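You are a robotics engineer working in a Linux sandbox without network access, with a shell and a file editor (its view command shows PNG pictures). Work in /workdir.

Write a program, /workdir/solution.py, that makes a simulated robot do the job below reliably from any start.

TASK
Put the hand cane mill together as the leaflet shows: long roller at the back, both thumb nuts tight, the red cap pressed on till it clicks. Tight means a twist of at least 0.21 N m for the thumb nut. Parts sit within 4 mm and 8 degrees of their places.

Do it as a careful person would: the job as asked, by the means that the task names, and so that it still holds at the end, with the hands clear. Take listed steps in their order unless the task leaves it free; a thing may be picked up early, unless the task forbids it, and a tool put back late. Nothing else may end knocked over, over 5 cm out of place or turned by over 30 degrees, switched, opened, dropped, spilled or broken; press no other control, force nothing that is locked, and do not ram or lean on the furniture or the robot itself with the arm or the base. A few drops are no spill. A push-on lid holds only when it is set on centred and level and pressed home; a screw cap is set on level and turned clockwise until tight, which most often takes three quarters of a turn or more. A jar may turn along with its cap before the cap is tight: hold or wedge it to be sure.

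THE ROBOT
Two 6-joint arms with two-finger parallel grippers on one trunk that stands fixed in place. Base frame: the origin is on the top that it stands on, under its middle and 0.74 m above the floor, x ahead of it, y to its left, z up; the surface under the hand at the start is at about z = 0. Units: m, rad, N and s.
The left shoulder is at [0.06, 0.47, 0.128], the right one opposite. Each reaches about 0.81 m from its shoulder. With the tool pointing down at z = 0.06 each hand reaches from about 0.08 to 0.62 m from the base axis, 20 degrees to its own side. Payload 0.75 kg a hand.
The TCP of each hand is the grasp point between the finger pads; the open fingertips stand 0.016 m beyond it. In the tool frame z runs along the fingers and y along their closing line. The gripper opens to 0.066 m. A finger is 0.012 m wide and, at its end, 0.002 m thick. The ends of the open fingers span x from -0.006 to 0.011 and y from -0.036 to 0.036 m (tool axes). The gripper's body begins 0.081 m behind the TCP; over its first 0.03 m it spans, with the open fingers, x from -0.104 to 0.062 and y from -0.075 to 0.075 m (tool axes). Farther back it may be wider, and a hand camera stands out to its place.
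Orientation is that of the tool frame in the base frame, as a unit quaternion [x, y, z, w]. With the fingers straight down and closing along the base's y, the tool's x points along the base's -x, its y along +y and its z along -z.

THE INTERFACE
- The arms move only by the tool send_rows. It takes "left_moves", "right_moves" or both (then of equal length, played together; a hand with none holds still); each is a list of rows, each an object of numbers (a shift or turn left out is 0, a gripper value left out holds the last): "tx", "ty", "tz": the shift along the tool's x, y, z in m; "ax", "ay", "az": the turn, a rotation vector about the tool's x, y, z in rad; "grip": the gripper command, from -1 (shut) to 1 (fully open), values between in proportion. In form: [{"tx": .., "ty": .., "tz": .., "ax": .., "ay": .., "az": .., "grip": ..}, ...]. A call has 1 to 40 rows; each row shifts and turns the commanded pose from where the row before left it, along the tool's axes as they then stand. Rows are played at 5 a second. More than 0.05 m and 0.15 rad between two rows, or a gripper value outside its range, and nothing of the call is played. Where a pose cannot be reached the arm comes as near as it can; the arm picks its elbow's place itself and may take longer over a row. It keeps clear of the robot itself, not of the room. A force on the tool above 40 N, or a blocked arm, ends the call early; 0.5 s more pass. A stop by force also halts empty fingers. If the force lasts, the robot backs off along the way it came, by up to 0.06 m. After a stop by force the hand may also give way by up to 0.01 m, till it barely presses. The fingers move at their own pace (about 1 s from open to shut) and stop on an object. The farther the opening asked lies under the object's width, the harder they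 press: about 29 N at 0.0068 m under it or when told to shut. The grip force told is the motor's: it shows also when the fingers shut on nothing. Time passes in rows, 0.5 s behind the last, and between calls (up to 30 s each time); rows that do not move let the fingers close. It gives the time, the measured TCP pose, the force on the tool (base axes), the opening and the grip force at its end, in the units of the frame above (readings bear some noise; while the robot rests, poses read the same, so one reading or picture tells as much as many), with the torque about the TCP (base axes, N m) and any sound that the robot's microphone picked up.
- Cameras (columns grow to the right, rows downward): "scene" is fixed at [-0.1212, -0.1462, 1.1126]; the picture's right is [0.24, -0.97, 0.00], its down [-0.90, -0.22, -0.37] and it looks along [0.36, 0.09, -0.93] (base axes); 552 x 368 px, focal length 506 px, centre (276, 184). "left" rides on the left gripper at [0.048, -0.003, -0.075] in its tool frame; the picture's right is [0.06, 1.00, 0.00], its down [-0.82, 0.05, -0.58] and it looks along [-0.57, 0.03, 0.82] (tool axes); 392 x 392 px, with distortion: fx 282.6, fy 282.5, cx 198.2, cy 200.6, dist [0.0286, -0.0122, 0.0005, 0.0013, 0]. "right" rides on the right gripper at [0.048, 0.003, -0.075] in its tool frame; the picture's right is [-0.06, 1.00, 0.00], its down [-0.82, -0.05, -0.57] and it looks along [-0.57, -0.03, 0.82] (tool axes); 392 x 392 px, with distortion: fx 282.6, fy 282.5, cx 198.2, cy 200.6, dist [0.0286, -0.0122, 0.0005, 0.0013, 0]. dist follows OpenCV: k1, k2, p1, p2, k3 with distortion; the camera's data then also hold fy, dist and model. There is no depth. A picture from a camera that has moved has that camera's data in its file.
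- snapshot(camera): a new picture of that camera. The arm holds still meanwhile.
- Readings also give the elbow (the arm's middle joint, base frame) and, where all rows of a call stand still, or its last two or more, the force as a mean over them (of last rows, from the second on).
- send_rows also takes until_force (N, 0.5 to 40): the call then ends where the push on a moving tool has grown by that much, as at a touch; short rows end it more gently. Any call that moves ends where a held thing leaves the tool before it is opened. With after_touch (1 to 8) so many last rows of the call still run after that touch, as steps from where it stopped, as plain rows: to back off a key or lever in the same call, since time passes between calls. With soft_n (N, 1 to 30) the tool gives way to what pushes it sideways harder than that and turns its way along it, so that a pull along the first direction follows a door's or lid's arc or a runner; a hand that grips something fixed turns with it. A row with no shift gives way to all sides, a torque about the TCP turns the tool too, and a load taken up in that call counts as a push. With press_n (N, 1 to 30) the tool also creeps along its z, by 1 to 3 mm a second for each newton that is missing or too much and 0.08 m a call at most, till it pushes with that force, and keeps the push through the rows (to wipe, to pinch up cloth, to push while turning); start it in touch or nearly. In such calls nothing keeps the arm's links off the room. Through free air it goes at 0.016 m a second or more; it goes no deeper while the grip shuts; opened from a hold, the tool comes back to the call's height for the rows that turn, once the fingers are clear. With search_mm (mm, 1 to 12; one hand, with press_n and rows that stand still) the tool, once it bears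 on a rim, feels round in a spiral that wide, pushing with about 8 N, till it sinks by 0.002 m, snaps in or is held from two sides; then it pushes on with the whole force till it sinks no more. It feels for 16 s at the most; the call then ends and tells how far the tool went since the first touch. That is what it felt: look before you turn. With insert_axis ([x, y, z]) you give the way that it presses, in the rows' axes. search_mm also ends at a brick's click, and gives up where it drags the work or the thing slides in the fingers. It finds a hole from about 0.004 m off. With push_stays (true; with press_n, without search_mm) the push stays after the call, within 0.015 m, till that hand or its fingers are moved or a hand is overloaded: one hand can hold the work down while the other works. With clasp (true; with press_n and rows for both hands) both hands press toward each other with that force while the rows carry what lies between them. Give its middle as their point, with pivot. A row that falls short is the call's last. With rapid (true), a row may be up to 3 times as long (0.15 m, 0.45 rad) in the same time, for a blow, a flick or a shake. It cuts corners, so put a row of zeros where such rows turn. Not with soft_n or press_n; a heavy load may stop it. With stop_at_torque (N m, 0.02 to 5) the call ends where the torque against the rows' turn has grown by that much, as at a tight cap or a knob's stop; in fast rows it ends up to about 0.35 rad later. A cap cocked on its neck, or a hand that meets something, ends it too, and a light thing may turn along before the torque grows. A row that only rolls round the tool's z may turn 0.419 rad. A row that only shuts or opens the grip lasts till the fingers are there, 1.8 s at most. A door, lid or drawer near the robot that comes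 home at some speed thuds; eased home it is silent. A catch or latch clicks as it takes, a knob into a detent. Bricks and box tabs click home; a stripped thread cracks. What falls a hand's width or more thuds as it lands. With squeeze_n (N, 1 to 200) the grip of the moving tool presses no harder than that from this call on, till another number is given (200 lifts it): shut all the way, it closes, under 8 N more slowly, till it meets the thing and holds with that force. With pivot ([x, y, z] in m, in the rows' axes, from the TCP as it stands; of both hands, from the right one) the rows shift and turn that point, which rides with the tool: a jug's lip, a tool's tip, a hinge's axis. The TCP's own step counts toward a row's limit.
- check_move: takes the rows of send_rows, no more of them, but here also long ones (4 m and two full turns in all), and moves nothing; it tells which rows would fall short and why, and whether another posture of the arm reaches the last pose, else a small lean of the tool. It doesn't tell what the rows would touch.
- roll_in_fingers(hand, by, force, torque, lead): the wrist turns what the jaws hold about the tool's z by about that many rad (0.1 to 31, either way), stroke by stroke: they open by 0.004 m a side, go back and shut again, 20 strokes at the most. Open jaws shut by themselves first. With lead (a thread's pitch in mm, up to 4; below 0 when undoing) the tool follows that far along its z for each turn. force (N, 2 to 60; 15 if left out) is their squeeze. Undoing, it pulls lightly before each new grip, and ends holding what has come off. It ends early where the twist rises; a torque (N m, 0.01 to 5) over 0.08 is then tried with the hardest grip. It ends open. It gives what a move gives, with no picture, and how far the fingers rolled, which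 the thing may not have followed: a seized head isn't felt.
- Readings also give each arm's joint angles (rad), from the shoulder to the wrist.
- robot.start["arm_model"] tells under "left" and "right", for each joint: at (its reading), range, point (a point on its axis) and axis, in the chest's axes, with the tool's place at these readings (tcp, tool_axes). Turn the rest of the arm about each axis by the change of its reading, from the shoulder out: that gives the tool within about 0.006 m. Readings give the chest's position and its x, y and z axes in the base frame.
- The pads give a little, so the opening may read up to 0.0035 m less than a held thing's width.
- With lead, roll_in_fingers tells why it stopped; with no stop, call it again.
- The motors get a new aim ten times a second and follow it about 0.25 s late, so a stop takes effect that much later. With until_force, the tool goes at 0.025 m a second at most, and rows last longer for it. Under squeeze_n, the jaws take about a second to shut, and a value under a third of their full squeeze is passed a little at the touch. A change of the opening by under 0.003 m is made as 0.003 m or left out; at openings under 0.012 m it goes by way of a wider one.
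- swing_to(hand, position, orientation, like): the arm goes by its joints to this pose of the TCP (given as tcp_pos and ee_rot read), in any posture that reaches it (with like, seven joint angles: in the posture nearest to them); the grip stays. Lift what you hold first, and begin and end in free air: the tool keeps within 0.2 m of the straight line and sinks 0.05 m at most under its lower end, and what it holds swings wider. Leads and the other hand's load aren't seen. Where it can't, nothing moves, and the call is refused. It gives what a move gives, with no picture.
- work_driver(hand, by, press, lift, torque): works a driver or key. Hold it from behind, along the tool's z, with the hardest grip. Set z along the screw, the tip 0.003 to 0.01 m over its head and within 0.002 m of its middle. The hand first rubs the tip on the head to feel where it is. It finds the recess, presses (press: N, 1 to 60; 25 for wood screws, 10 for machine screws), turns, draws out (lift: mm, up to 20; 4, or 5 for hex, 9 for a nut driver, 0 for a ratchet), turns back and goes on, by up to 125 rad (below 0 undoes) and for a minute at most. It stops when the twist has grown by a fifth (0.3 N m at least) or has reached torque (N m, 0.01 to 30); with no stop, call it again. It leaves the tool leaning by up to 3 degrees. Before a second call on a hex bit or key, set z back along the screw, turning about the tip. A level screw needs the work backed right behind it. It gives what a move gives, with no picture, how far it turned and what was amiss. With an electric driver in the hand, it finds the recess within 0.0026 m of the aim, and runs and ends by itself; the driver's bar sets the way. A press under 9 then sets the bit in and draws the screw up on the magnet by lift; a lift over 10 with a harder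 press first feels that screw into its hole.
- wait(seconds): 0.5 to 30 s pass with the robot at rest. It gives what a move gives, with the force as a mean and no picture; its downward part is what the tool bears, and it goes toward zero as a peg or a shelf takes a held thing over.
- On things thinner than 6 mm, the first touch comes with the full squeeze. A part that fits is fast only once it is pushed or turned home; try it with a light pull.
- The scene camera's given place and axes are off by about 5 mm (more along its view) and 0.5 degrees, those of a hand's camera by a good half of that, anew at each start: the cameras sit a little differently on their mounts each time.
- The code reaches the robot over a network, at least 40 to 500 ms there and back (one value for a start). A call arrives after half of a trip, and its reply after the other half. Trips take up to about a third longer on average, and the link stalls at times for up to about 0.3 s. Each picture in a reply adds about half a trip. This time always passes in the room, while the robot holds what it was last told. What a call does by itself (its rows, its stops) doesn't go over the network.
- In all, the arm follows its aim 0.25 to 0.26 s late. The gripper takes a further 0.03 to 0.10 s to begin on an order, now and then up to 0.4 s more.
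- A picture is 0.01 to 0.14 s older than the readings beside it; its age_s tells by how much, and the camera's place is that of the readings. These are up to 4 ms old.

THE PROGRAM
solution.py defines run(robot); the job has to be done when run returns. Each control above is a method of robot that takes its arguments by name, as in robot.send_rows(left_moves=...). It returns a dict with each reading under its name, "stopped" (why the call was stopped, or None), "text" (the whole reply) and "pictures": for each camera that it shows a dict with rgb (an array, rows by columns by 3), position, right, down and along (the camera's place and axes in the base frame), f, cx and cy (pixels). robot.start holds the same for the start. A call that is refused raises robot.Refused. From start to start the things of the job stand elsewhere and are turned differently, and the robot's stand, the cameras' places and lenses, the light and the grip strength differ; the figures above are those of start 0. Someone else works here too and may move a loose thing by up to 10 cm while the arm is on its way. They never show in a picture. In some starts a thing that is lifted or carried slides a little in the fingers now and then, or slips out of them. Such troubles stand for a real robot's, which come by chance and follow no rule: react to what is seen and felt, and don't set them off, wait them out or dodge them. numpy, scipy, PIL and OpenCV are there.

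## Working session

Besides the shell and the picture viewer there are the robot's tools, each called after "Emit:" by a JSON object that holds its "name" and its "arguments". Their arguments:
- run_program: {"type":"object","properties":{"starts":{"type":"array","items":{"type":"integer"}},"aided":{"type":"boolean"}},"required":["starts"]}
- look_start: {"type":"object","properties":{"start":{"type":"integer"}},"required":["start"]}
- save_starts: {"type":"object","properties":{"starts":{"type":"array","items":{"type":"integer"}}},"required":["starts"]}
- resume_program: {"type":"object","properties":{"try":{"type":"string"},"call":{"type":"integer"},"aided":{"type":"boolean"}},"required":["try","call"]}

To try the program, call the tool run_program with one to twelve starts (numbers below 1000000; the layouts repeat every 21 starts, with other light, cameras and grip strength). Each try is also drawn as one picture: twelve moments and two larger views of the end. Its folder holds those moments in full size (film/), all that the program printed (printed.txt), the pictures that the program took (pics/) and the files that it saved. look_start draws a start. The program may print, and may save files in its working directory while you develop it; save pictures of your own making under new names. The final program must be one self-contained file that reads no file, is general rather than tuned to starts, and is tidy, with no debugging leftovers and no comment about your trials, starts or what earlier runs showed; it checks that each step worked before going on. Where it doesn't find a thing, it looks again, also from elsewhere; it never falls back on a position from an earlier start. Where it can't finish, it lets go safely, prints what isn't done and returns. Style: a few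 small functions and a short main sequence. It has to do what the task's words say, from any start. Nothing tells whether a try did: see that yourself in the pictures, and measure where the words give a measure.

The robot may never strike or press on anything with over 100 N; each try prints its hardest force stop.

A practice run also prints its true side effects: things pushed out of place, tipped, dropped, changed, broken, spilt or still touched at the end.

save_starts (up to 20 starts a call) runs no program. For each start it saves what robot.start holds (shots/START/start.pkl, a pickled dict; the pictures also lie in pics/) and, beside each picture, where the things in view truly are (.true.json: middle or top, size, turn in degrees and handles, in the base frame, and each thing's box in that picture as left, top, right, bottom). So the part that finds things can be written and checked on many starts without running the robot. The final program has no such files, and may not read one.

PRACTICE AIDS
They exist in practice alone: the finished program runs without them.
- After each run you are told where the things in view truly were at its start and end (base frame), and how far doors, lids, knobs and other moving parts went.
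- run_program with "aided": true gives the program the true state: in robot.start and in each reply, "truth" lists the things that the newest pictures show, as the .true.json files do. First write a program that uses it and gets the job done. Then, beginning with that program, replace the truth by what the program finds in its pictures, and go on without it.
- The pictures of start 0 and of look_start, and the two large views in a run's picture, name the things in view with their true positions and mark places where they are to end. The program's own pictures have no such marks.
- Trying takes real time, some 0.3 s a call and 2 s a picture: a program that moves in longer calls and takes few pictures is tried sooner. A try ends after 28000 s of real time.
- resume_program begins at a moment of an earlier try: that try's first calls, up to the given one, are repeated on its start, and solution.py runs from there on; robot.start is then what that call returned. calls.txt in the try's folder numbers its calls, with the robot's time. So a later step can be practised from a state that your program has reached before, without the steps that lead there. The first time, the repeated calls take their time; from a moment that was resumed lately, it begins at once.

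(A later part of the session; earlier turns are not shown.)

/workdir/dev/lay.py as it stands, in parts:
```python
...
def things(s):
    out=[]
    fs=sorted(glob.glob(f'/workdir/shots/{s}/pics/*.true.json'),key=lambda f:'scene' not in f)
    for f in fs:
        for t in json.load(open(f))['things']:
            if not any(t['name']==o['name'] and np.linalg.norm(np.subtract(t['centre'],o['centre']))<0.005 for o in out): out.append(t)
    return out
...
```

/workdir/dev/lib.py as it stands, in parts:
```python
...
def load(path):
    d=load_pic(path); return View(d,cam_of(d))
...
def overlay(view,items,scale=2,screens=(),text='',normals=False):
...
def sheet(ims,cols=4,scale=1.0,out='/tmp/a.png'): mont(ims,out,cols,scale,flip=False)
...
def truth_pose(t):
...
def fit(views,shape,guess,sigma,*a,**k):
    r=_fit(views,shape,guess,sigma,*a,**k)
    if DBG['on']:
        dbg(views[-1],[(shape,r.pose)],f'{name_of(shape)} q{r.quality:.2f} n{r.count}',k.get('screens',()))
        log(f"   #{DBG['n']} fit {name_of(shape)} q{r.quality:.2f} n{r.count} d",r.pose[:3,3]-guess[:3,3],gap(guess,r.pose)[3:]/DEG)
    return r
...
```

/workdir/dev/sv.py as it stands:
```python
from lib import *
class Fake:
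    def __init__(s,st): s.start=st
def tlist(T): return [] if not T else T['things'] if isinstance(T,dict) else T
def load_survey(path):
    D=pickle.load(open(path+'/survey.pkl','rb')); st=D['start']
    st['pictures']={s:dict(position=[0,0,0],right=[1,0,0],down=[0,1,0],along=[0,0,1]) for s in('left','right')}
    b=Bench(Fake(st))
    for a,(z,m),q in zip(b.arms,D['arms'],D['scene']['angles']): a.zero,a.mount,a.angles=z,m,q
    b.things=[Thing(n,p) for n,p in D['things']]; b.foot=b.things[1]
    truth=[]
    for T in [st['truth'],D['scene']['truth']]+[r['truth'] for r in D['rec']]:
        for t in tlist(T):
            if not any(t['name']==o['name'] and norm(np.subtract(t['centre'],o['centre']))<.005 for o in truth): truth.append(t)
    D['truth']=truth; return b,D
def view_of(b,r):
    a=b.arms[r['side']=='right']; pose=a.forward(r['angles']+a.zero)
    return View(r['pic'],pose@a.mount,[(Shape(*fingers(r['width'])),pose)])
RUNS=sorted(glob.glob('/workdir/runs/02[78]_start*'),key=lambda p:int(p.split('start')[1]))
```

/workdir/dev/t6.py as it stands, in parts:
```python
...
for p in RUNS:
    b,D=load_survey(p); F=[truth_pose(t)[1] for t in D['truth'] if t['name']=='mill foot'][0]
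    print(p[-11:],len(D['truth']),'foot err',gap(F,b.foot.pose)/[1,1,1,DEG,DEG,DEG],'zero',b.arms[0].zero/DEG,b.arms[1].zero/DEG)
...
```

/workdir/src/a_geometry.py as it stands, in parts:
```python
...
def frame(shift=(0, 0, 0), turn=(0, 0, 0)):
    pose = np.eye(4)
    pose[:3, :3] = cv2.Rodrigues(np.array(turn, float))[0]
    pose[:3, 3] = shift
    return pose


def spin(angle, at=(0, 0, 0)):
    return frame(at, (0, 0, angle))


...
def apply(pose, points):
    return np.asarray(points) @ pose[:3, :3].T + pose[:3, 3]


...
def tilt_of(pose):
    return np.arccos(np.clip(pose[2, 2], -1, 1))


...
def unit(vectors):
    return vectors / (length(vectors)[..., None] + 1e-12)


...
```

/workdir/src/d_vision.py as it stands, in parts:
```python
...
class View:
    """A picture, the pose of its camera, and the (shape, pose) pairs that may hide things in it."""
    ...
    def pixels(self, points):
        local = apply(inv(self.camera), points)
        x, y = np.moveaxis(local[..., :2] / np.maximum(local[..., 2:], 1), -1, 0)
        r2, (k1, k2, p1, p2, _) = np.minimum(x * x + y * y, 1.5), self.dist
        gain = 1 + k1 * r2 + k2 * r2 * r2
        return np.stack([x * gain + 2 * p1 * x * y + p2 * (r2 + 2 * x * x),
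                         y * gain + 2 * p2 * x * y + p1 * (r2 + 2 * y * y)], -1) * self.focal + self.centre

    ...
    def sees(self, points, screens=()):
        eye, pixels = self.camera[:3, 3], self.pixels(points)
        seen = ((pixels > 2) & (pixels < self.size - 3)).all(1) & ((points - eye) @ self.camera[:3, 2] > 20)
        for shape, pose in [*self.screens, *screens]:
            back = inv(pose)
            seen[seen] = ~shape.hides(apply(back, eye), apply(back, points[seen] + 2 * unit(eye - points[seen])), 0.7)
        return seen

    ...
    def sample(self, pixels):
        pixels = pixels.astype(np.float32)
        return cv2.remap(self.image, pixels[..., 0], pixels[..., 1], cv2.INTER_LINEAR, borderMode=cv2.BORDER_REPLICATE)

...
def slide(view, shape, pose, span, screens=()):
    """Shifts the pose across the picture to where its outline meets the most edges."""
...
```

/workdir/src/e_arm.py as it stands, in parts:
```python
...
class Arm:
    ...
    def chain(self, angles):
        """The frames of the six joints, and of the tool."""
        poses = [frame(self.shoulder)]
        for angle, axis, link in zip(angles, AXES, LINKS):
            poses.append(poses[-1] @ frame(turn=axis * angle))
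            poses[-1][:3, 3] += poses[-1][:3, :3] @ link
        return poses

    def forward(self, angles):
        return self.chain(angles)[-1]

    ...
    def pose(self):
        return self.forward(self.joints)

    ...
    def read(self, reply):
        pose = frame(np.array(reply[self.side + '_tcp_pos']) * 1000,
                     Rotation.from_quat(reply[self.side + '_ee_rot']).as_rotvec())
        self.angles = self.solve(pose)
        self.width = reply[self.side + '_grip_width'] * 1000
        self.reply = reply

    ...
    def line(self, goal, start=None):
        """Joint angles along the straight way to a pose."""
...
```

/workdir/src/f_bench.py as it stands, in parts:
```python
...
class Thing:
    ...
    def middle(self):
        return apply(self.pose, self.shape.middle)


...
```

```bash
cd /workdir/dev && cat > t7.py <<'E'
from sv import *
for p in RUNS:
    b,D=load_survey(p); views=[(r['side'],view_of(b,r)) for r in D['rec'] if r['tag']=='survey']; E={'left':[],'right':[]}; spread=[]; cnt=[]
    if not views: continue
    T=[truth_pose(t) for t in D['truth']]; T=[(n,P) for n,P in T if P is not None]
    for n,P in T:
        if n not in('bush','nut','spacer','gear','drive gear','cap','cup') or tilt_of(P)>.2: continue
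        e=[]; scr=[(SHAPES[m],Q) for m,Q in T if Q is not P]
        for side,v in views:
            if v.sees(apply(P,SHAPES[n].points[::7]),scr).mean()<.8: continue
            f=fit([v],SHAPES[n],P,(15,15,.1,.001,.001,.1),start=slide(v,SHAPES[n],P,14))
            if f.quality>.35: e.append(f.pose[:2,3]-P[:2,3]); E[side].append(e[-1])
        cnt.append(len(e))
        if len(e)>1: spread.append(norm(e-np.mean(e,0),axis=1).max())
    print(p[-11:],[(s,np.mean(E[s],0),np.std(E[s],0)) for s in E],'spread',np.percentile(spread,[50,100]),cnt)
b,D=load_survey(RUNS[4]); sheet([overlay(view_of(b,r),[],1) for r in D['rec'] if r['tag']=='survey'],4,1.1)
E
python3 t7.py | sed 's/array//g'
```

```text
/027_start0 [('left', ([-1.77,  4.74]), ([3.14, 2.08])), ('right', ([4.04, 3.55]), ([4.93, 3.29]))] spread [2.12 8.36] [2, 4, 2, 1, 0, 2, 1, 3, 1, 2, 1]
/027_start1 [('left', ([2.29, 0.85]), ([0.61, 0.66])), ('right', ([ 3.01, -0.56]), ([0.7 , 0.82]))] spread [1.17 2.31] [4, 0, 3, 3, 3, 1, 1, 2, 2, 1]
/027_start3 [('left', ([1.3 , 0.91]), ([1.98, 0.81])), ('right', ([3.08, 0.39]), ([0.74, 1.81]))] spread [0.94 2.74] [4, 5, 2, 1, 1, 2, 0, 1, 1, 2]
/027_start5 [('left', ([ 5.12, -1.41]), ([1.03, 0.43])), ('right', ([ 5.17, -0.62]), ([3.07, 1.14]))] spread [1.   2.51] [2, 4, 3, 2, 2, 1, 1, 2, 1, 0, 1, 0]
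/027_start7 [('left', ([1.48, 0.  ]), ([1.34, 1.4 ])), ('right', ([ 1.61, -0.23]), ([1.18, 1.15]))] spread [1.28 2.43] [1, 3, 2, 3, 1, 2, 2, 2, 3]
/027_start8 [('left', ([-4.4 ,  1.59]), ([1.44, 1.17])), ('right', ([-1.02,  0.53]), ([0.43, 0.89]))] spread [1.84 3.5 ] [3, 2, 2, 4, 2, 2, 3, 1, 1, 3, 1]
027_start10 [('left', ([ 2.74, -3.71]), ([1.23, 1.87])), ('right', ([-1.21, -3.14]), ([4.6 , 2.16]))] spread [ 0.63 13.05] [5, 2, 3, 4, 1, 3, 0, 2, 2, 2]
027_start13 [('left', ([0.58, 2.59]), ([2.24, 1.54])), ('right', ([ 5.76, -2.02]), ([2.87, 1.44]))] spread [5.01 6.4 ] [2, 4, 3, 1, 2, 1, 1, 1, 2, 1]
027_start18 [('left', ([6.36, 0.27]), ([3.51, 7.51])), ('right', ([5.74, 2.23]), ([1.44, 1.88]))] spread [ 1.56 12.75] [4, 2, 1, 2, 1, 2, 2, 2, 2, 2]
027_start19 [('left', ([ 9.41, -7.13]), ([4.65, 2.83])), ('right', ([ 1.43, -7.37]), ([3.69, 1.79]))] spread [4.37 6.38] [4, 1, 1, 2, 4, 0, 1, 1, 1, 2]
```

View /tmp/a.png

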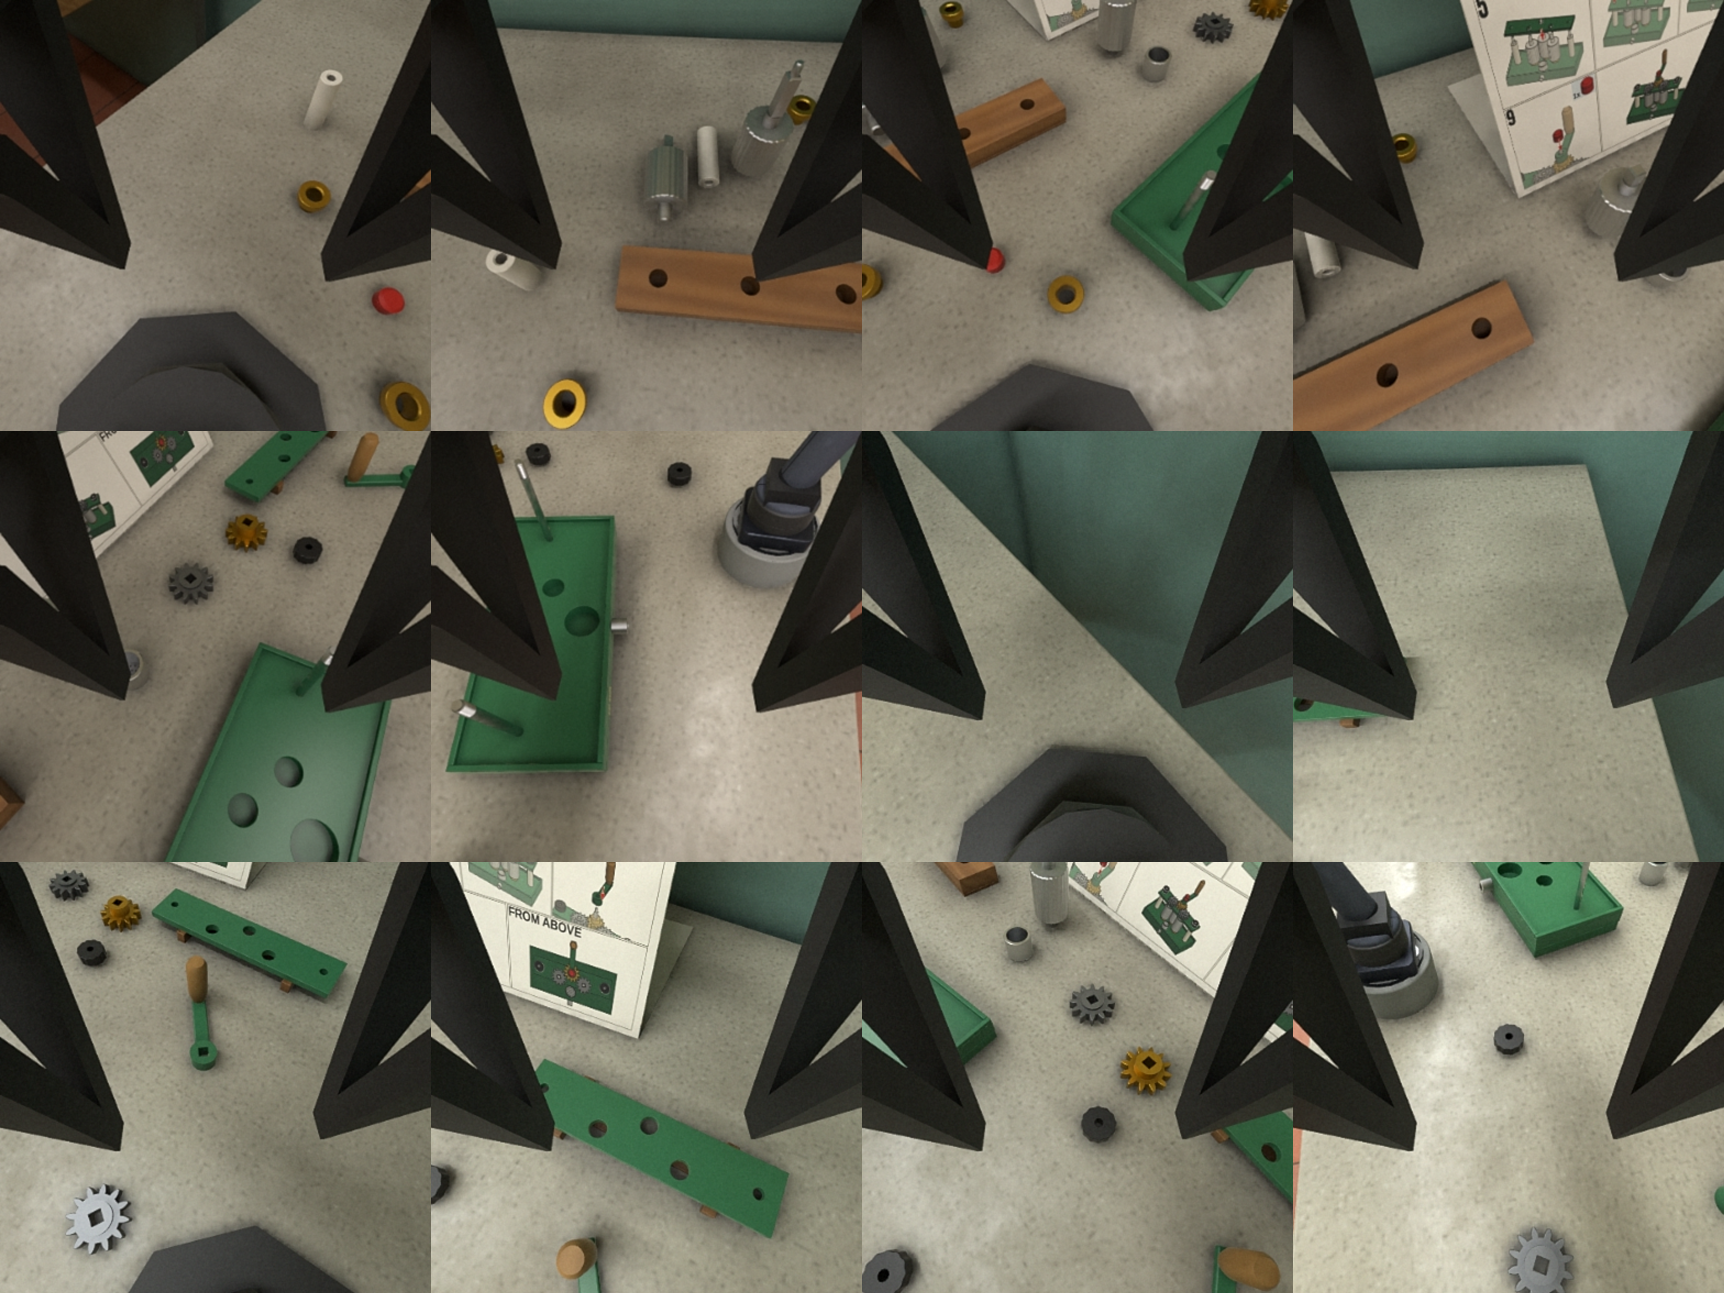

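```bash
cd /workdir/dev && cat > t8.py <<'E'
from sv import *
import os
def observe(p):
    b,D=load_survey(p); T=[truth_pose(t) for t in D['truth']]; T=[(n,P) for n,P in T if P is not None]; obs=[]; prev={}
    for r in D['rec'][2:]:
        v=view_of(b,r); way=np.sign(r['angles']-prev.get(r['side'],r['angles'])); prev[r['side']]=r['angles']; o=[]
        for i,(n,P) in enumerate(T):
            sh=SHAPES[n]; scr=[(SHAPES[m],Q) for m,Q in T if Q is not P]
            if n not in('foot','bush','nut','spacer','gear','drive gear','cap','cup') or tilt_of(P)>.2: continue
            if v.sees(apply(P,sh.points[::3]),scr).mean()<(.2 if n=='foot' else .4): continue
            if n=='foot':
                f=fit([v],sh,P,[15,15,15,.05,.05,.08],start=slide(v,sh,P,15),spans=(8,5,3,2,2),screens=scr); pts=np.array([(x,y,30) for x in(-130,0,130) for y in(-58,58)]+[(*s,120) for s in STUDS])
                pts=pts[v.sees(apply(P,pts+[0,0,8]))]
                if f.count<150 or not len(pts): continue
            else: f=fit([v],sh,P,(15,15,.1,.001,.001,.1),start=slide(v,sh,P,14,scr),screens=scr); pts=sh.middle[None]
            if f.quality>.5 and f.count>20: o.append((i,pts,unit(apply(inv(v.camera)@f.pose,pts))))
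        if o: obs.append((r['side']=='right',r['angles'],way,o,r['tag']))
    return b,T,obs
def solve(b,T,obs,terms,free):
    n=len(T); sig=np.r_[[.04]*6,[.005*('m' in terms)+1e-7]*2,[.02*('s' in terms)+1e-7]*3,[.005*('b' in terms)+1e-7]*6,[3*('p' in terms)+1e-7]*3,[.01*('f' in terms)+1e-7],[3*('l' in terms)+1e-7]*3]; k=len(sig)
    def cam(x,side,q,way):
        a=b.arms[side]; z=x[side*k:(side+1)*k]*sig; P=a.chain(q); e,w,t=(apply(inv(P[1]),P[j][:3,3])[0]/1000 for j in(2,3,6))
        sag=np.array([0,z[8]*(.9*e+w+.5*t),z[9]*(w+.5*t-1.5*e),0,z[10]*(t-w)*5,0])
        tool=frame(z[17:20])@a.forward(q+z[:6]+sag+z[11:17]*way)@frame(z[21:24])
        return tool,tool@frame(PAD,(*z[6:8],0))@frame(-PAD)@a.mount,1+z[20]
    def res(x):
        d=x[2*k:].reshape(n,3); R=[]
        for side,q,way,o,tag in obs:
            _,c,f=cam(x,side,q,way); ci=inv(c)
            for i,pts,rays in o: R.append((unit(apply(ci@frame((*d[i,:2],0))@T[i][1]@spin(d[i,2]/100),pts)*[f,f,1])-rays)[:,:2].ravel()*1000)
        return np.concatenate(R+[x[:2*k],x[2*k:]/(50 if free else .4)])
    r=least_squares(res,np.zeros(2*k+3*n),loss='soft_l1',max_nfev=8,x_scale='jac'); R=r.fun[:-len(r.x)]; d=r.x[2*k:].reshape(n,3); used=sorted({i for *_,o,_ in obs for i,_,_ in o})
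    return np.sqrt(np.mean(R**2)),np.median(abs(R)),d[used,:2].mean(0),d[used,:2].std(0),r.x[:2*k].reshape(2,k)*sig
if __name__=='__main__':
  for p in [RUNS[i] for i in(0,2,6,7,10)]:
    b,T,obs=observe(p); print(p[-11:],len(obs),sum(len(o[3]) for o in obs))
    for terms in('','m','ms','mb','mp','mf','ml','msbpfl'):
        r=solve(b,T,obs,terms,False); print('  ',terms,round(r[0],2),round(r[1],2),end=' |')
    print(); np.set_printoptions(precision=1); print(r[4]*np.r_[[1e3]*17,1,1,1,1e3,1,1,1]); np.set_printoptions(precision=2)
E
time python3 t8.py
```

```text
/027_start0 22 86
    7.36 4.97 |   m 7.25 4.39 |   ms 8.53 4.62 |   mb 8.08 4.08 |   mp 6.11 3.89 |   mf 8.22 3.98 |   ml 6.61 3.52 |   msbpfl 7.7 3.87 |
[[  5.1   1.3   3.7   0.6  10.6 -21.2   3.2   5.4   0.1   7.6  23.3  -2.8  -0.9  -0.5   3.1   2.8  -3.6   0.2   3.6   2.4   4.6   0.4   2.3  -2. ]
 [ 10.4  -7.8  -8.5  41.6 -18.5  12.4  -4.7   6.2  -7.3 -19.6  28.7   4.3  -1.   -2.7  -2.9  -6.5   4.3  -0.7   1.6  -2.3  -2.1   4.2   0.1   3.5]]
/027_start3 22 68
    4.92 2.05 |   m 4.68 2.09 |   ms 4.79 2.26 |   mb 5.92 2.69 |   mp 4.52 2.21 |   mf 4.66 2.35 |   ml 5.3 2.64 |   msbpfl 6.0 2.26 |
[[ -0.4   0.    1.3 -19.1   0.4 -13.7   3.1  -1.9  -5.    3.    7.9   2.9   3.   -0.8   6.8   4.   -3.5  -0.7  -0.8  -0.3  -2.5   0.6   0.3   0.2]
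 [  0.7  -1.1  -2.3  -7.6  -4.2 -19.5  -4.1   1.5   2.2  -5.2  -3.7   0.4   0.4  -0.1  -0.7   0.5 -13.7  -0.2   0.8  -0.9  -2.9  -0.2   1.2   0.5]]
027_start10 21 91
    3.09 1.32 |   m 2.66 0.83 |   ms 3.07 1.19 |   mb 2.68 0.79 |   mp 2.72 0.81 |   mf 2.67 0.87 |   ml 3.0 1.12 |   msbpfl 2.69 0.64 |
[[ -2.9  -4.2  -3.6   0.5  -5.9   5.4   3.7  -0.3  -2.2  -8.4   0.7  -0.8   0.4   1.1  -0.7   1.6  -0.7  -1.4   0.3  -0.9  -1.4   0.7  -0.1   1.1]
 [  1.    0.5   1.8 -18.1   5.5  15.6  -1.    3.2   0.3   3.8   1.   -0.8  -0.4  -0.1  -0.9   0.5   1.9  -0.2  -0.3   2.3   2.2  -0.8   0.4  -1.6]]
027_start13 20 69
    9.93 4.77 |   m 9.21 4.06 |   ms 11.05 5.83 |   mb 14.23 4.89 |   mp 16.17 6.46 |   mf 11.31 4.08 |   ml 10.38 3.84 |   msbpfl 14.41 4.93 |
[[  0.3  -4.9  -0.5 -25.5  -0.2 -20.1   8.4 -10.6 -25.6  -1.5 -15.1   1.8   4.8  -0.   19.1   1.9 -28.8  -2.1  -0.3   2.7 -14.9  -2.4  -1.2  -1.1]
 [  2.4  -2.    0.3  35.3   0.8   1.4  -0.4   0.9  -1.    0.8  -1.6  -1.6   3.7   0.   -4.3  -0.3  -0.   -0.8   0.1   2.1  -6.1   0.3   0.5  -0.5]]
027_start19 20 69
    10.19 4.96 |   m 9.09 5.94 |   ms 10.7 6.16 |   mb 14.63 5.34 |   mp 11.82 7.03 |   mf 9.01 5.92 |   ml 7.74 4.09 |   msbpfl 16.94 7.81 |
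[[ -4.   -7.1  -6.8   8.2  -8.7  15.3   0.8   3.    0.1 -15.4  30.9  -2.1   4.2   1.3   2.3  -5.2   2.4  -0.5  -4.1  -2.3  -3.4   0.8  -1.5   0.9]
 [ -0.6   1.9   1.4 -22.7   2.9 -10.8   4.7   5.9   4.5   3.1  13.3  -1.6   5.4  -0.5  15.4   0.2  -5.6   0.6  -1.8  -0.3   6.3  -0.1  -0.3  -0.4]]
real	5m49.403s
user	5m45.275s
sys	0m0.560s
```

```bash
cd /workdir/dev && cat > t9.py <<'E'
from t8 import *
def solve(b,T,obs,terms,free,tags=('cal','survey')):
    n=len(T); sig=np.r_[[.04]*6,[.005*('m' in terms)+1e-7]*2,[.02*('s' in terms)+1e-7]*3,[.005*('b' in terms)+1e-7]*6,[3*('p' in terms)+1e-7]*3,[.01*('f' in terms)+1e-7],[3*('l' in terms)+1e-7]*3,[.005*('t' in terms)+1e-7]*2,[.01*('g' in terms)+1e-7]*6]; k=len(sig)
    def view_res(z,d,side,q,way,o):
        a=b.arms[side]; z=z*sig; P=a.chain(q); e,w,t=(apply(inv(P[1]),P[j][:3,3])[0]/1000 for j in(2,3,6))
        sag=np.array([0,z[8]*(.9*e+w+.5*t),z[9]*(w+.5*t-1.5*e),0,z[10]*(t-w)*5,0])
        tool=frame(a.shoulder+z[17:20],(*z[24:26],0))@frame(-a.shoulder)@a.forward(q+z[:6]+sag+z[11:17]*way+z[26:32]*(q-[0,0,1.5,0,1.5,0]))@frame(z[21:24]); ci=inv(tool@frame(PAD,(*z[6:8],0))@frame(-PAD)@a.mount); f=1+z[20]
        return np.concatenate([(unit(apply(ci@frame((*d[i,:2],0))@T[i][1]@spin(d[i,2]/100),pts)*[f,f,1])-rays)[:,:2].ravel()*1000 for i,pts,rays in o])
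    x=np.zeros(2*k+3*n); prior=np.r_[np.ones(2*k),np.full(3*n,1/(50 if free else .4))]
    for it in range(4):
        J=[];R=[]
        for side,q,way,o,tag in obs:
            if tag not in tags: continue
            f=lambda x:view_res(x[side*k:(side+1)*k],x[2*k:].reshape(n,3),side,q,way,o); r=f(x); j=np.zeros((len(r),len(x)))
            for c in [side*k+c for c in range(k) if sig[c]>1e-6]+[2*k+3*i+c for i,_,_ in o for c in range(3)]:
                y=x.copy(); y[c]+=1e-3; j[:,c]=(f(y)-r)/1e-3
            J.append(j); R.append(r)
        J=np.vstack(J); R=np.concatenate(R); s=np.zeros(len(x))
        for _ in range(8):
            w=1/(1+((R+J@s)/(2 if it else 10))**2); s=np.linalg.solve(J.T@(w[:,None]*J)+np.diag(prior**2),-J.T@(w*R)-prior**2*x)
        x+=s; R=R+J@s
        if it==1: break
    d=x[2*k:].reshape(n,3); used=sorted({i for *_,o,tag in obs if tag in tags for i,_,_ in o})
    return np.percentile(abs(R),[50,90]),d[used,:2].mean(0),d[used,:2].std(0),x[:2*k].reshape(2,k)*sig
if __name__=='__main__':
  for p in [RUNS[i] for i in(0,2,6,7,10)]:
    b,T,obs=observe(p); print(p[-11:],len(obs),sum(len(o[3]) for o in obs))
    for terms in('','m','ms','mb','mp','mf','ml','mt','mg','msbpfltg'):
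        r=solve(b,T,obs,terms,False); print('  ',terms,r[0],end='')
    print(); np.set_printoptions(precision=0); print(r[3]*np.r_[[1e3]*17,1,1,1,1e3,1,1,1,[1e3]*8]); np.set_printoptions(precision=2)
    for terms in('','m'): print('   free',terms,*solve(b,T,obs,terms,True)[:3])
E
time python3 t9.py
```

```text
/027_start0 22 86
    [1.29 6.25]   m [1.26 4.97]   ms [1.15 5.  ]   mb [1.09 4.67]   mp [0.56 1.66]   mf [1.03 4.63]   ml [0.98 4.29]   mt [1.15 4.89]   mg [0.94 3.12]   msbpfltg [0.37 1.1 ]
[[  1.   2.  -2.  -1.  43. -26.   2.   1.  -9.  -4.   1.  -0.   0.   0.  -1.  -0.  -0.   7.   1.  -1.  -4.  -1.   0.  -0.  -2.   6.   0.   4.  -2.   0.  -1.   1.]
 [-15.   5.   4.  48. -45.  -7.  -5.   1.   0.  -8.  -1.  -0.  -0.   0.  -1.  -0.  -2.  -9.  -3.   2.  -5.  -0.   0.   0.   1.  -2.  -1.  -4.  -2.   2.  -2.   1.]]
   free  [0.85 2.31] [3.29 4.41] [4.5  1.55]
   free m [0.72 2.03] [2.3 4.9] [4.42 1.6 ]
/027_start3 22 68
    [1.02 2.74]   m [0.97 2.6 ]   ms [0.9  2.28]   mb [0.81 2.53]   mp [0.74 2.01]   mf [0.88 2.7 ]   ml [0.73 2.49]   mt [0.83 2.46]   mg [0.74 2.11]   msbpfltg [0.47 1.41]
[[ 17.  -1.  10. -55.  -9.  -2.  -3.  -0.   5.  -9.   2.   1.  -1.  -0.   0.  -0.   1.  -0.   3.   2.  -3.  -0.  -0.   1.   2.  -7.  -2.  -3.   1.   1.  -1.  -1.]
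 [  5.  13.   7. -11. -19. -33.  -2.  -2.  -8. -21.   2.  -1.   1.  -0.   0.  -1.   0.  -3.  -1.   1.   2.   1.   1.  -3.  -2.  -3.  -2.   7.   5.   0.  11.  -1.]]
   free  [0.89 2.85] [ 0.31 -0.29] [1.61 0.51]
   free m [0.87 2.5 ] [ 0.57 -0.3 ] [1.59 0.5 ]
027_start10 21 91
    [0.91 2.32]   m [0.72 1.89]   ms [0.68 1.99]   mb [0.56 1.79]   mp [0.53 1.71]   mf [0.75 1.95]   ml [0.74 1.83]   mt [0.55 1.77]   mg [0.63 1.76]   msbpfltg [0.34 1.06]
[[ -1.  -8.  -3.   1. -11.   6.   2.  -0.   3.   0.  -2.  -0.   1.   1.   0.   1.   0.  -3.   1.  -1.  -1.   0.  -0.  -0.   0.   5.   0.  -3.   0.   4.  -0.   0.]
 [  9.   5.  -3. -19.  14.  23.   0.  -2.   3. -15.   4.   1.  -1.  -1.  -0.  -1.  -3.   1.  -1.   2.   2.   0.   0.   0.   0.   4.  -3.  -0.   5.   0.   2.   1.]]
   free  [0.66 1.8 ] [ 1.48 -1.8 ] [1.39 0.77]
   free m [0.54 1.65] [ 0.95 -1.8 ] [1.23 0.73]
027_start13 20 69
    [1.52 5.88]   m [1.1 4.1]   ms [0.97 3.47]   mb [0.9  3.06]   mp [0.64 2.42]   mf [0.99 3.46]   ml [0.89 2.87]   mt [1.05 3.26]   mg [0.82 2.48]   msbpfltg [0.37 1.04]
[[  32.   -7.    2. -106.  -10.  -30.    2.   -6.  -10.   -5.   -5.   -2.    1.    1.   -3.   -1.   -2.   -1.    2.   -3.   -5.    2.   -0.   -2.   -4.    5.    3.    0.   -5.   -5.    2.   -0.]
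 [ -13.   -6.   -1.   45.    9.  -19.   -4.    0.   -1.  -10.   21.    1.    3.    1.   -1.    1.   -1.   -0.   -2.   -0.   -6.   -1.    0.   -0.    0.    8.   -2.    3.    1.    4.    0.   -1.]]
   free  [1.27 5.12] [ 3.06 -2.01] [1.55 1.8 ]
   free m [0.92 3.43] [ 2.02 -0.77] [1.41 1.63]
027_start19 20 69
    [1.48 6.09]   m [1.39 5.49]   ms [0.97 4.09]   mb [0.93 4.56]   mp [0.68 1.77]   mf [1.23 6.1 ]   ml [1.04 4.7 ]   mt [1.4  4.88]   mg [0.81 2.77]   msbpfltg [0.34 1.15]
[[-14.   7.  -6.  33. -46.  16.  -3.   1. -12.   1. -14.   1.   0.  -1.   2.  -0.   2. -10.   0.  -2.   1.  -0.  -0.  -1.   0.  -1.  -0.   4.   1.   1.   0.  -1.]
 [ 27.   8.  -6. -75.  10.   1.  -7.   5.  -4.  10.  15.  -1.   1.   1.  -1.  -1.  -0.   1.   2.   1.  -1.  -1.  -0.  -0.   0.   0.  -5.  -4.  -3.   3.  14.  -1.]]
   free  [0.82 2.39] [ 4.15 -5.52] [5.67 1.57]
   free m [0.67 1.92] [ 3.88 -6.18] [5.79 1.44]
real	0m47.068s
user	0m50.027s
sys	0m0.305s
```

```bash
cd /workdir/dev && cat > t10.py <<'E'
from sv import *
for p in RUNS:
    D=pickle.load(open(p+'/survey.pkl','rb')); st=D['start']; b,_=load_survey(p); o=p[-8:]
    for a in b.arms:
        m=st['arm_model'][a.side]; a.read(st); j=np.array(st[a.side+'_joint angles'])
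        if p==RUNS[0] and a.side=='left': print(m)
        J=m['joints']; o+=f" {np.array(J[0]['point'])*1e3} {np.array(J[1]['point'])*1e3} {(a.angles-j[[0,1,3,4,5,6]]*[-1 if a.side=='left' else 1,1,1,1,1,1])*1e3}"
    print(o,st['chest position'],st['chest axes'][0])
E
python3 t10.py | cut -c1-1500
```

```text
{'at': [1.10113, 0.58853, 0.0, 0.73129, 0.00035, 1.83836, 1.09764], 'range': [[-3.05433, 3.05433], [-1.81514, 1.22173], [0.0, 0.0], [0.03491, 3.10669], [-3.05433, 3.05433], [-1.8326, 2.19911], [-3.05433, 3.05433]], 'point': [[0.06, 0.47, -0.048], [0.06, 0.47, 0.0], [0.06, 0.47, 0.0], [0.1578, 0.2773, 0.2165], [0.2455, 0.1046, 0.2662], [0.2893, 0.0182, 0.291], [0.2885, 0.0197, 0.1863]], 'axis': [[0.0, 0.0, -1.0], [0.8917, 0.4526, 0.0], [0.0, 0.0, 0.0], [0.8917, 0.4526, 0.0], [-0.4384, 0.8638, -0.2484], [0.8918, 0.4525, -0.0003], [0.0078, -0.0147, 0.9999]], 'slides': [False, False, False, False, False, False, False], 'tcp': [0.2878, 0.0211, 0.0913], 'tool_axes': [[-1.0, 0.0028, 0.007], [0.0029, 0.9999, 0.0147], [-0.007, 0.0147, -0.9999]]}Traceback (most recent call last):
  File "/workdir/dev/t10.py", line 7, in <module>
    J=m['joints']; o+=f" {np.array(J[0]['point'])*1e3} {np.array(J[1]['point'])*1e3} {(a.angles-j[[0,1,3,4,5,6]]*[-1 if a.side=='left' else 1,1,1,1,1,1])*1e3}"
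      ~^^^^^^^^^^
KeyError: 'joints'
```

```bash
cd /workdir/dev && sed -i "s/if p==RUNS\[0\] and a.side=='left': print(m)/pass/; s/J=m\['joints'\]; o+=f\" {np.array(J\[0\]\['point'\])\*1e3} {np.array(J\[1\]\['point'\])\*1e3}/o+=f\" {np.array(m['point'][1])*1e3}/" t10.py && python3 t10.py | tr -s ' '
```

```text
7_start0 [ 60. 470. 0.] [ -0.5 -2.97 4.48 1.03 -1.73 -2197.24] [ 60. -470. 0.] [ 0.29 -1.87 -0.07 -0.77 -0.07 0.29] [-0.0001, -0.0001, 0.1282] [1.0, 0.0004, 0.0]
7_start1 [ 60. 470. 0.] [ -0.82 -2.9 4.54 0.83 -2.64 -1845.72] [ 60. -470. 0.] [ 0.25 -2.57 0.58 -0.95 -1.15 1.27] [-0.0, -0.0, 0.1281] [1.0, 0.0004, 0.0]
7_start3 [ 60. 470. 0.] [ -0.57 -4.41 2.6 -5.48 -2.02 -1721.26] [ 60. -470. 0.] [-0.36 -0.72 -0.84 -1.21 1.26 1.84] [0.0001, -0.0001, 0.128] [1.0, 0.0004, 0.0]
7_start5 [ 60. 470. 0.] [ 1.11 -3.73 3.41 0.16 -1.28 -1762.88] [ 60. -470. 0.] [-0.24 -2.07 1.28 -0.22 -0.42 -0.28] [0.0, -0.0001, 0.128] [1.0, 0.0004, 0.0]
7_start7 [ 60. 470. 0.] [ -1.37 -1.32 1.21 3.45 -0.72 -416.08] [ 60. -470. 0.] [ 0.57 -2.04 3.26 0.21 -1.21 -0.33] [0.0, -0.0002, 0.128] [1.0, 0.0, 0.0]
7_start8 [ 60. 470. 0.] [ -0.14 -3.36 3.74 0.85 -1.39 -1841.03] [ 60. -470. 0.] [ 0.21 -1.86 1.5 -1.58 0.29 -0.92] [0.0, -0.0, 0.128] [1.0, 0.0004, 0.0]
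_start10 [ 60. 470. 0.] [ -0.06 -0.76 0.38 4.46 0.32 -215.91] [ 60. -470. 0.] [ 0.23 -0.94 -1.83 -2.32 1.25 0.09] [-0.0001, 0.0001, 0.128] [1.0, 0.0, 0.0]
_start13 [ 60. 470. 0.] [ 0.31 -3.33 4.81 0.01 -1.99 -2208.68] [ 60. -470. 0.] [ 0.05 -0.96 -0.25 1.89 -0.39 0.04] [0.0, -0.0001, 0.1278] [1.0, 0.0004, 0.0]
_start17 [ 60. 470. 0.] [ -1.07 -2.85 2.23 0.53 -0.99 -1706.94] [ 60. -470. 0.] [-0.95 -2.41 1.89 -0.47 -0.48 -0.1 ] [-0.0001, 0.0001, 0.1279] [1.0, 0.0, 0.0]
_start18 [ 60. 470. 0.] [ 0.55 -1.54 1.8 -1.01 -1.05 -1241.8 ] [ 60. -470. 0.] [-0.88 -1.59 -0.3 -0.04 1.48 -0.7 ] [-0.0001, 0.0001, 0.1279] [1.0, 0.0, 0.0]
_start19 [ 60. 470. 0.] [ -0.58 -1.09 -0.39 3.18 0.45 -756.23] [ 60. -470. 0.] [ 0.58 -2.58 2.58 0.03 -1.41 0.41] [-0.0, -0.0, 0.1281] [1.0, 0.0, 0.0]
_start20 [ 60. 470. 0.] [ 0.24 -2.04 0.32 3.99 0.31 -5.48] [ 60. -470. 0.] [ 1.38 -1.75 0.96 -1.54 -0.06 1.12] [-0.0, -0.0, 0.128] [1.0, 0.0004, 0.0]
```

```bash
cd /workdir/dev && python3 - <<'E'
from sv import *
ims=[]
for p in [RUNS[i] for i in(0,2,3,4,6,7,9,10)]:
    b,D=load_survey(p); v=View(*D['scene']['pic']); F=[truth_pose(t)[1] for t in D['truth'] if t['name']=='mill foot'][0]
    g=np.mgrid[950:-250:-3,950:-1000:-3].transpose(1,2,0); im=v.sample(v.pixels(np.dstack([g,g[...,0]*0])))
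    im=(im[...,::-1]*255).astype(np.uint8).copy()
    for x in(0,700,800): cv2.line(im,(0,(950-x)//3),(999,(950-x)//3),(0,255,255),1)
    for y in(700,-700,-800): cv2.line(im,((950-y)//3,0),((950-y)//3,999),(0,255,255),1)
    cv2.putText(im,p[-7:]+' %d'%b.things[2].pose[0,3],(5,20),0,.6,(255,255,255)); ims.append(im)
sheet(ims,3,0.9)
E
```

```text
(no output)
```

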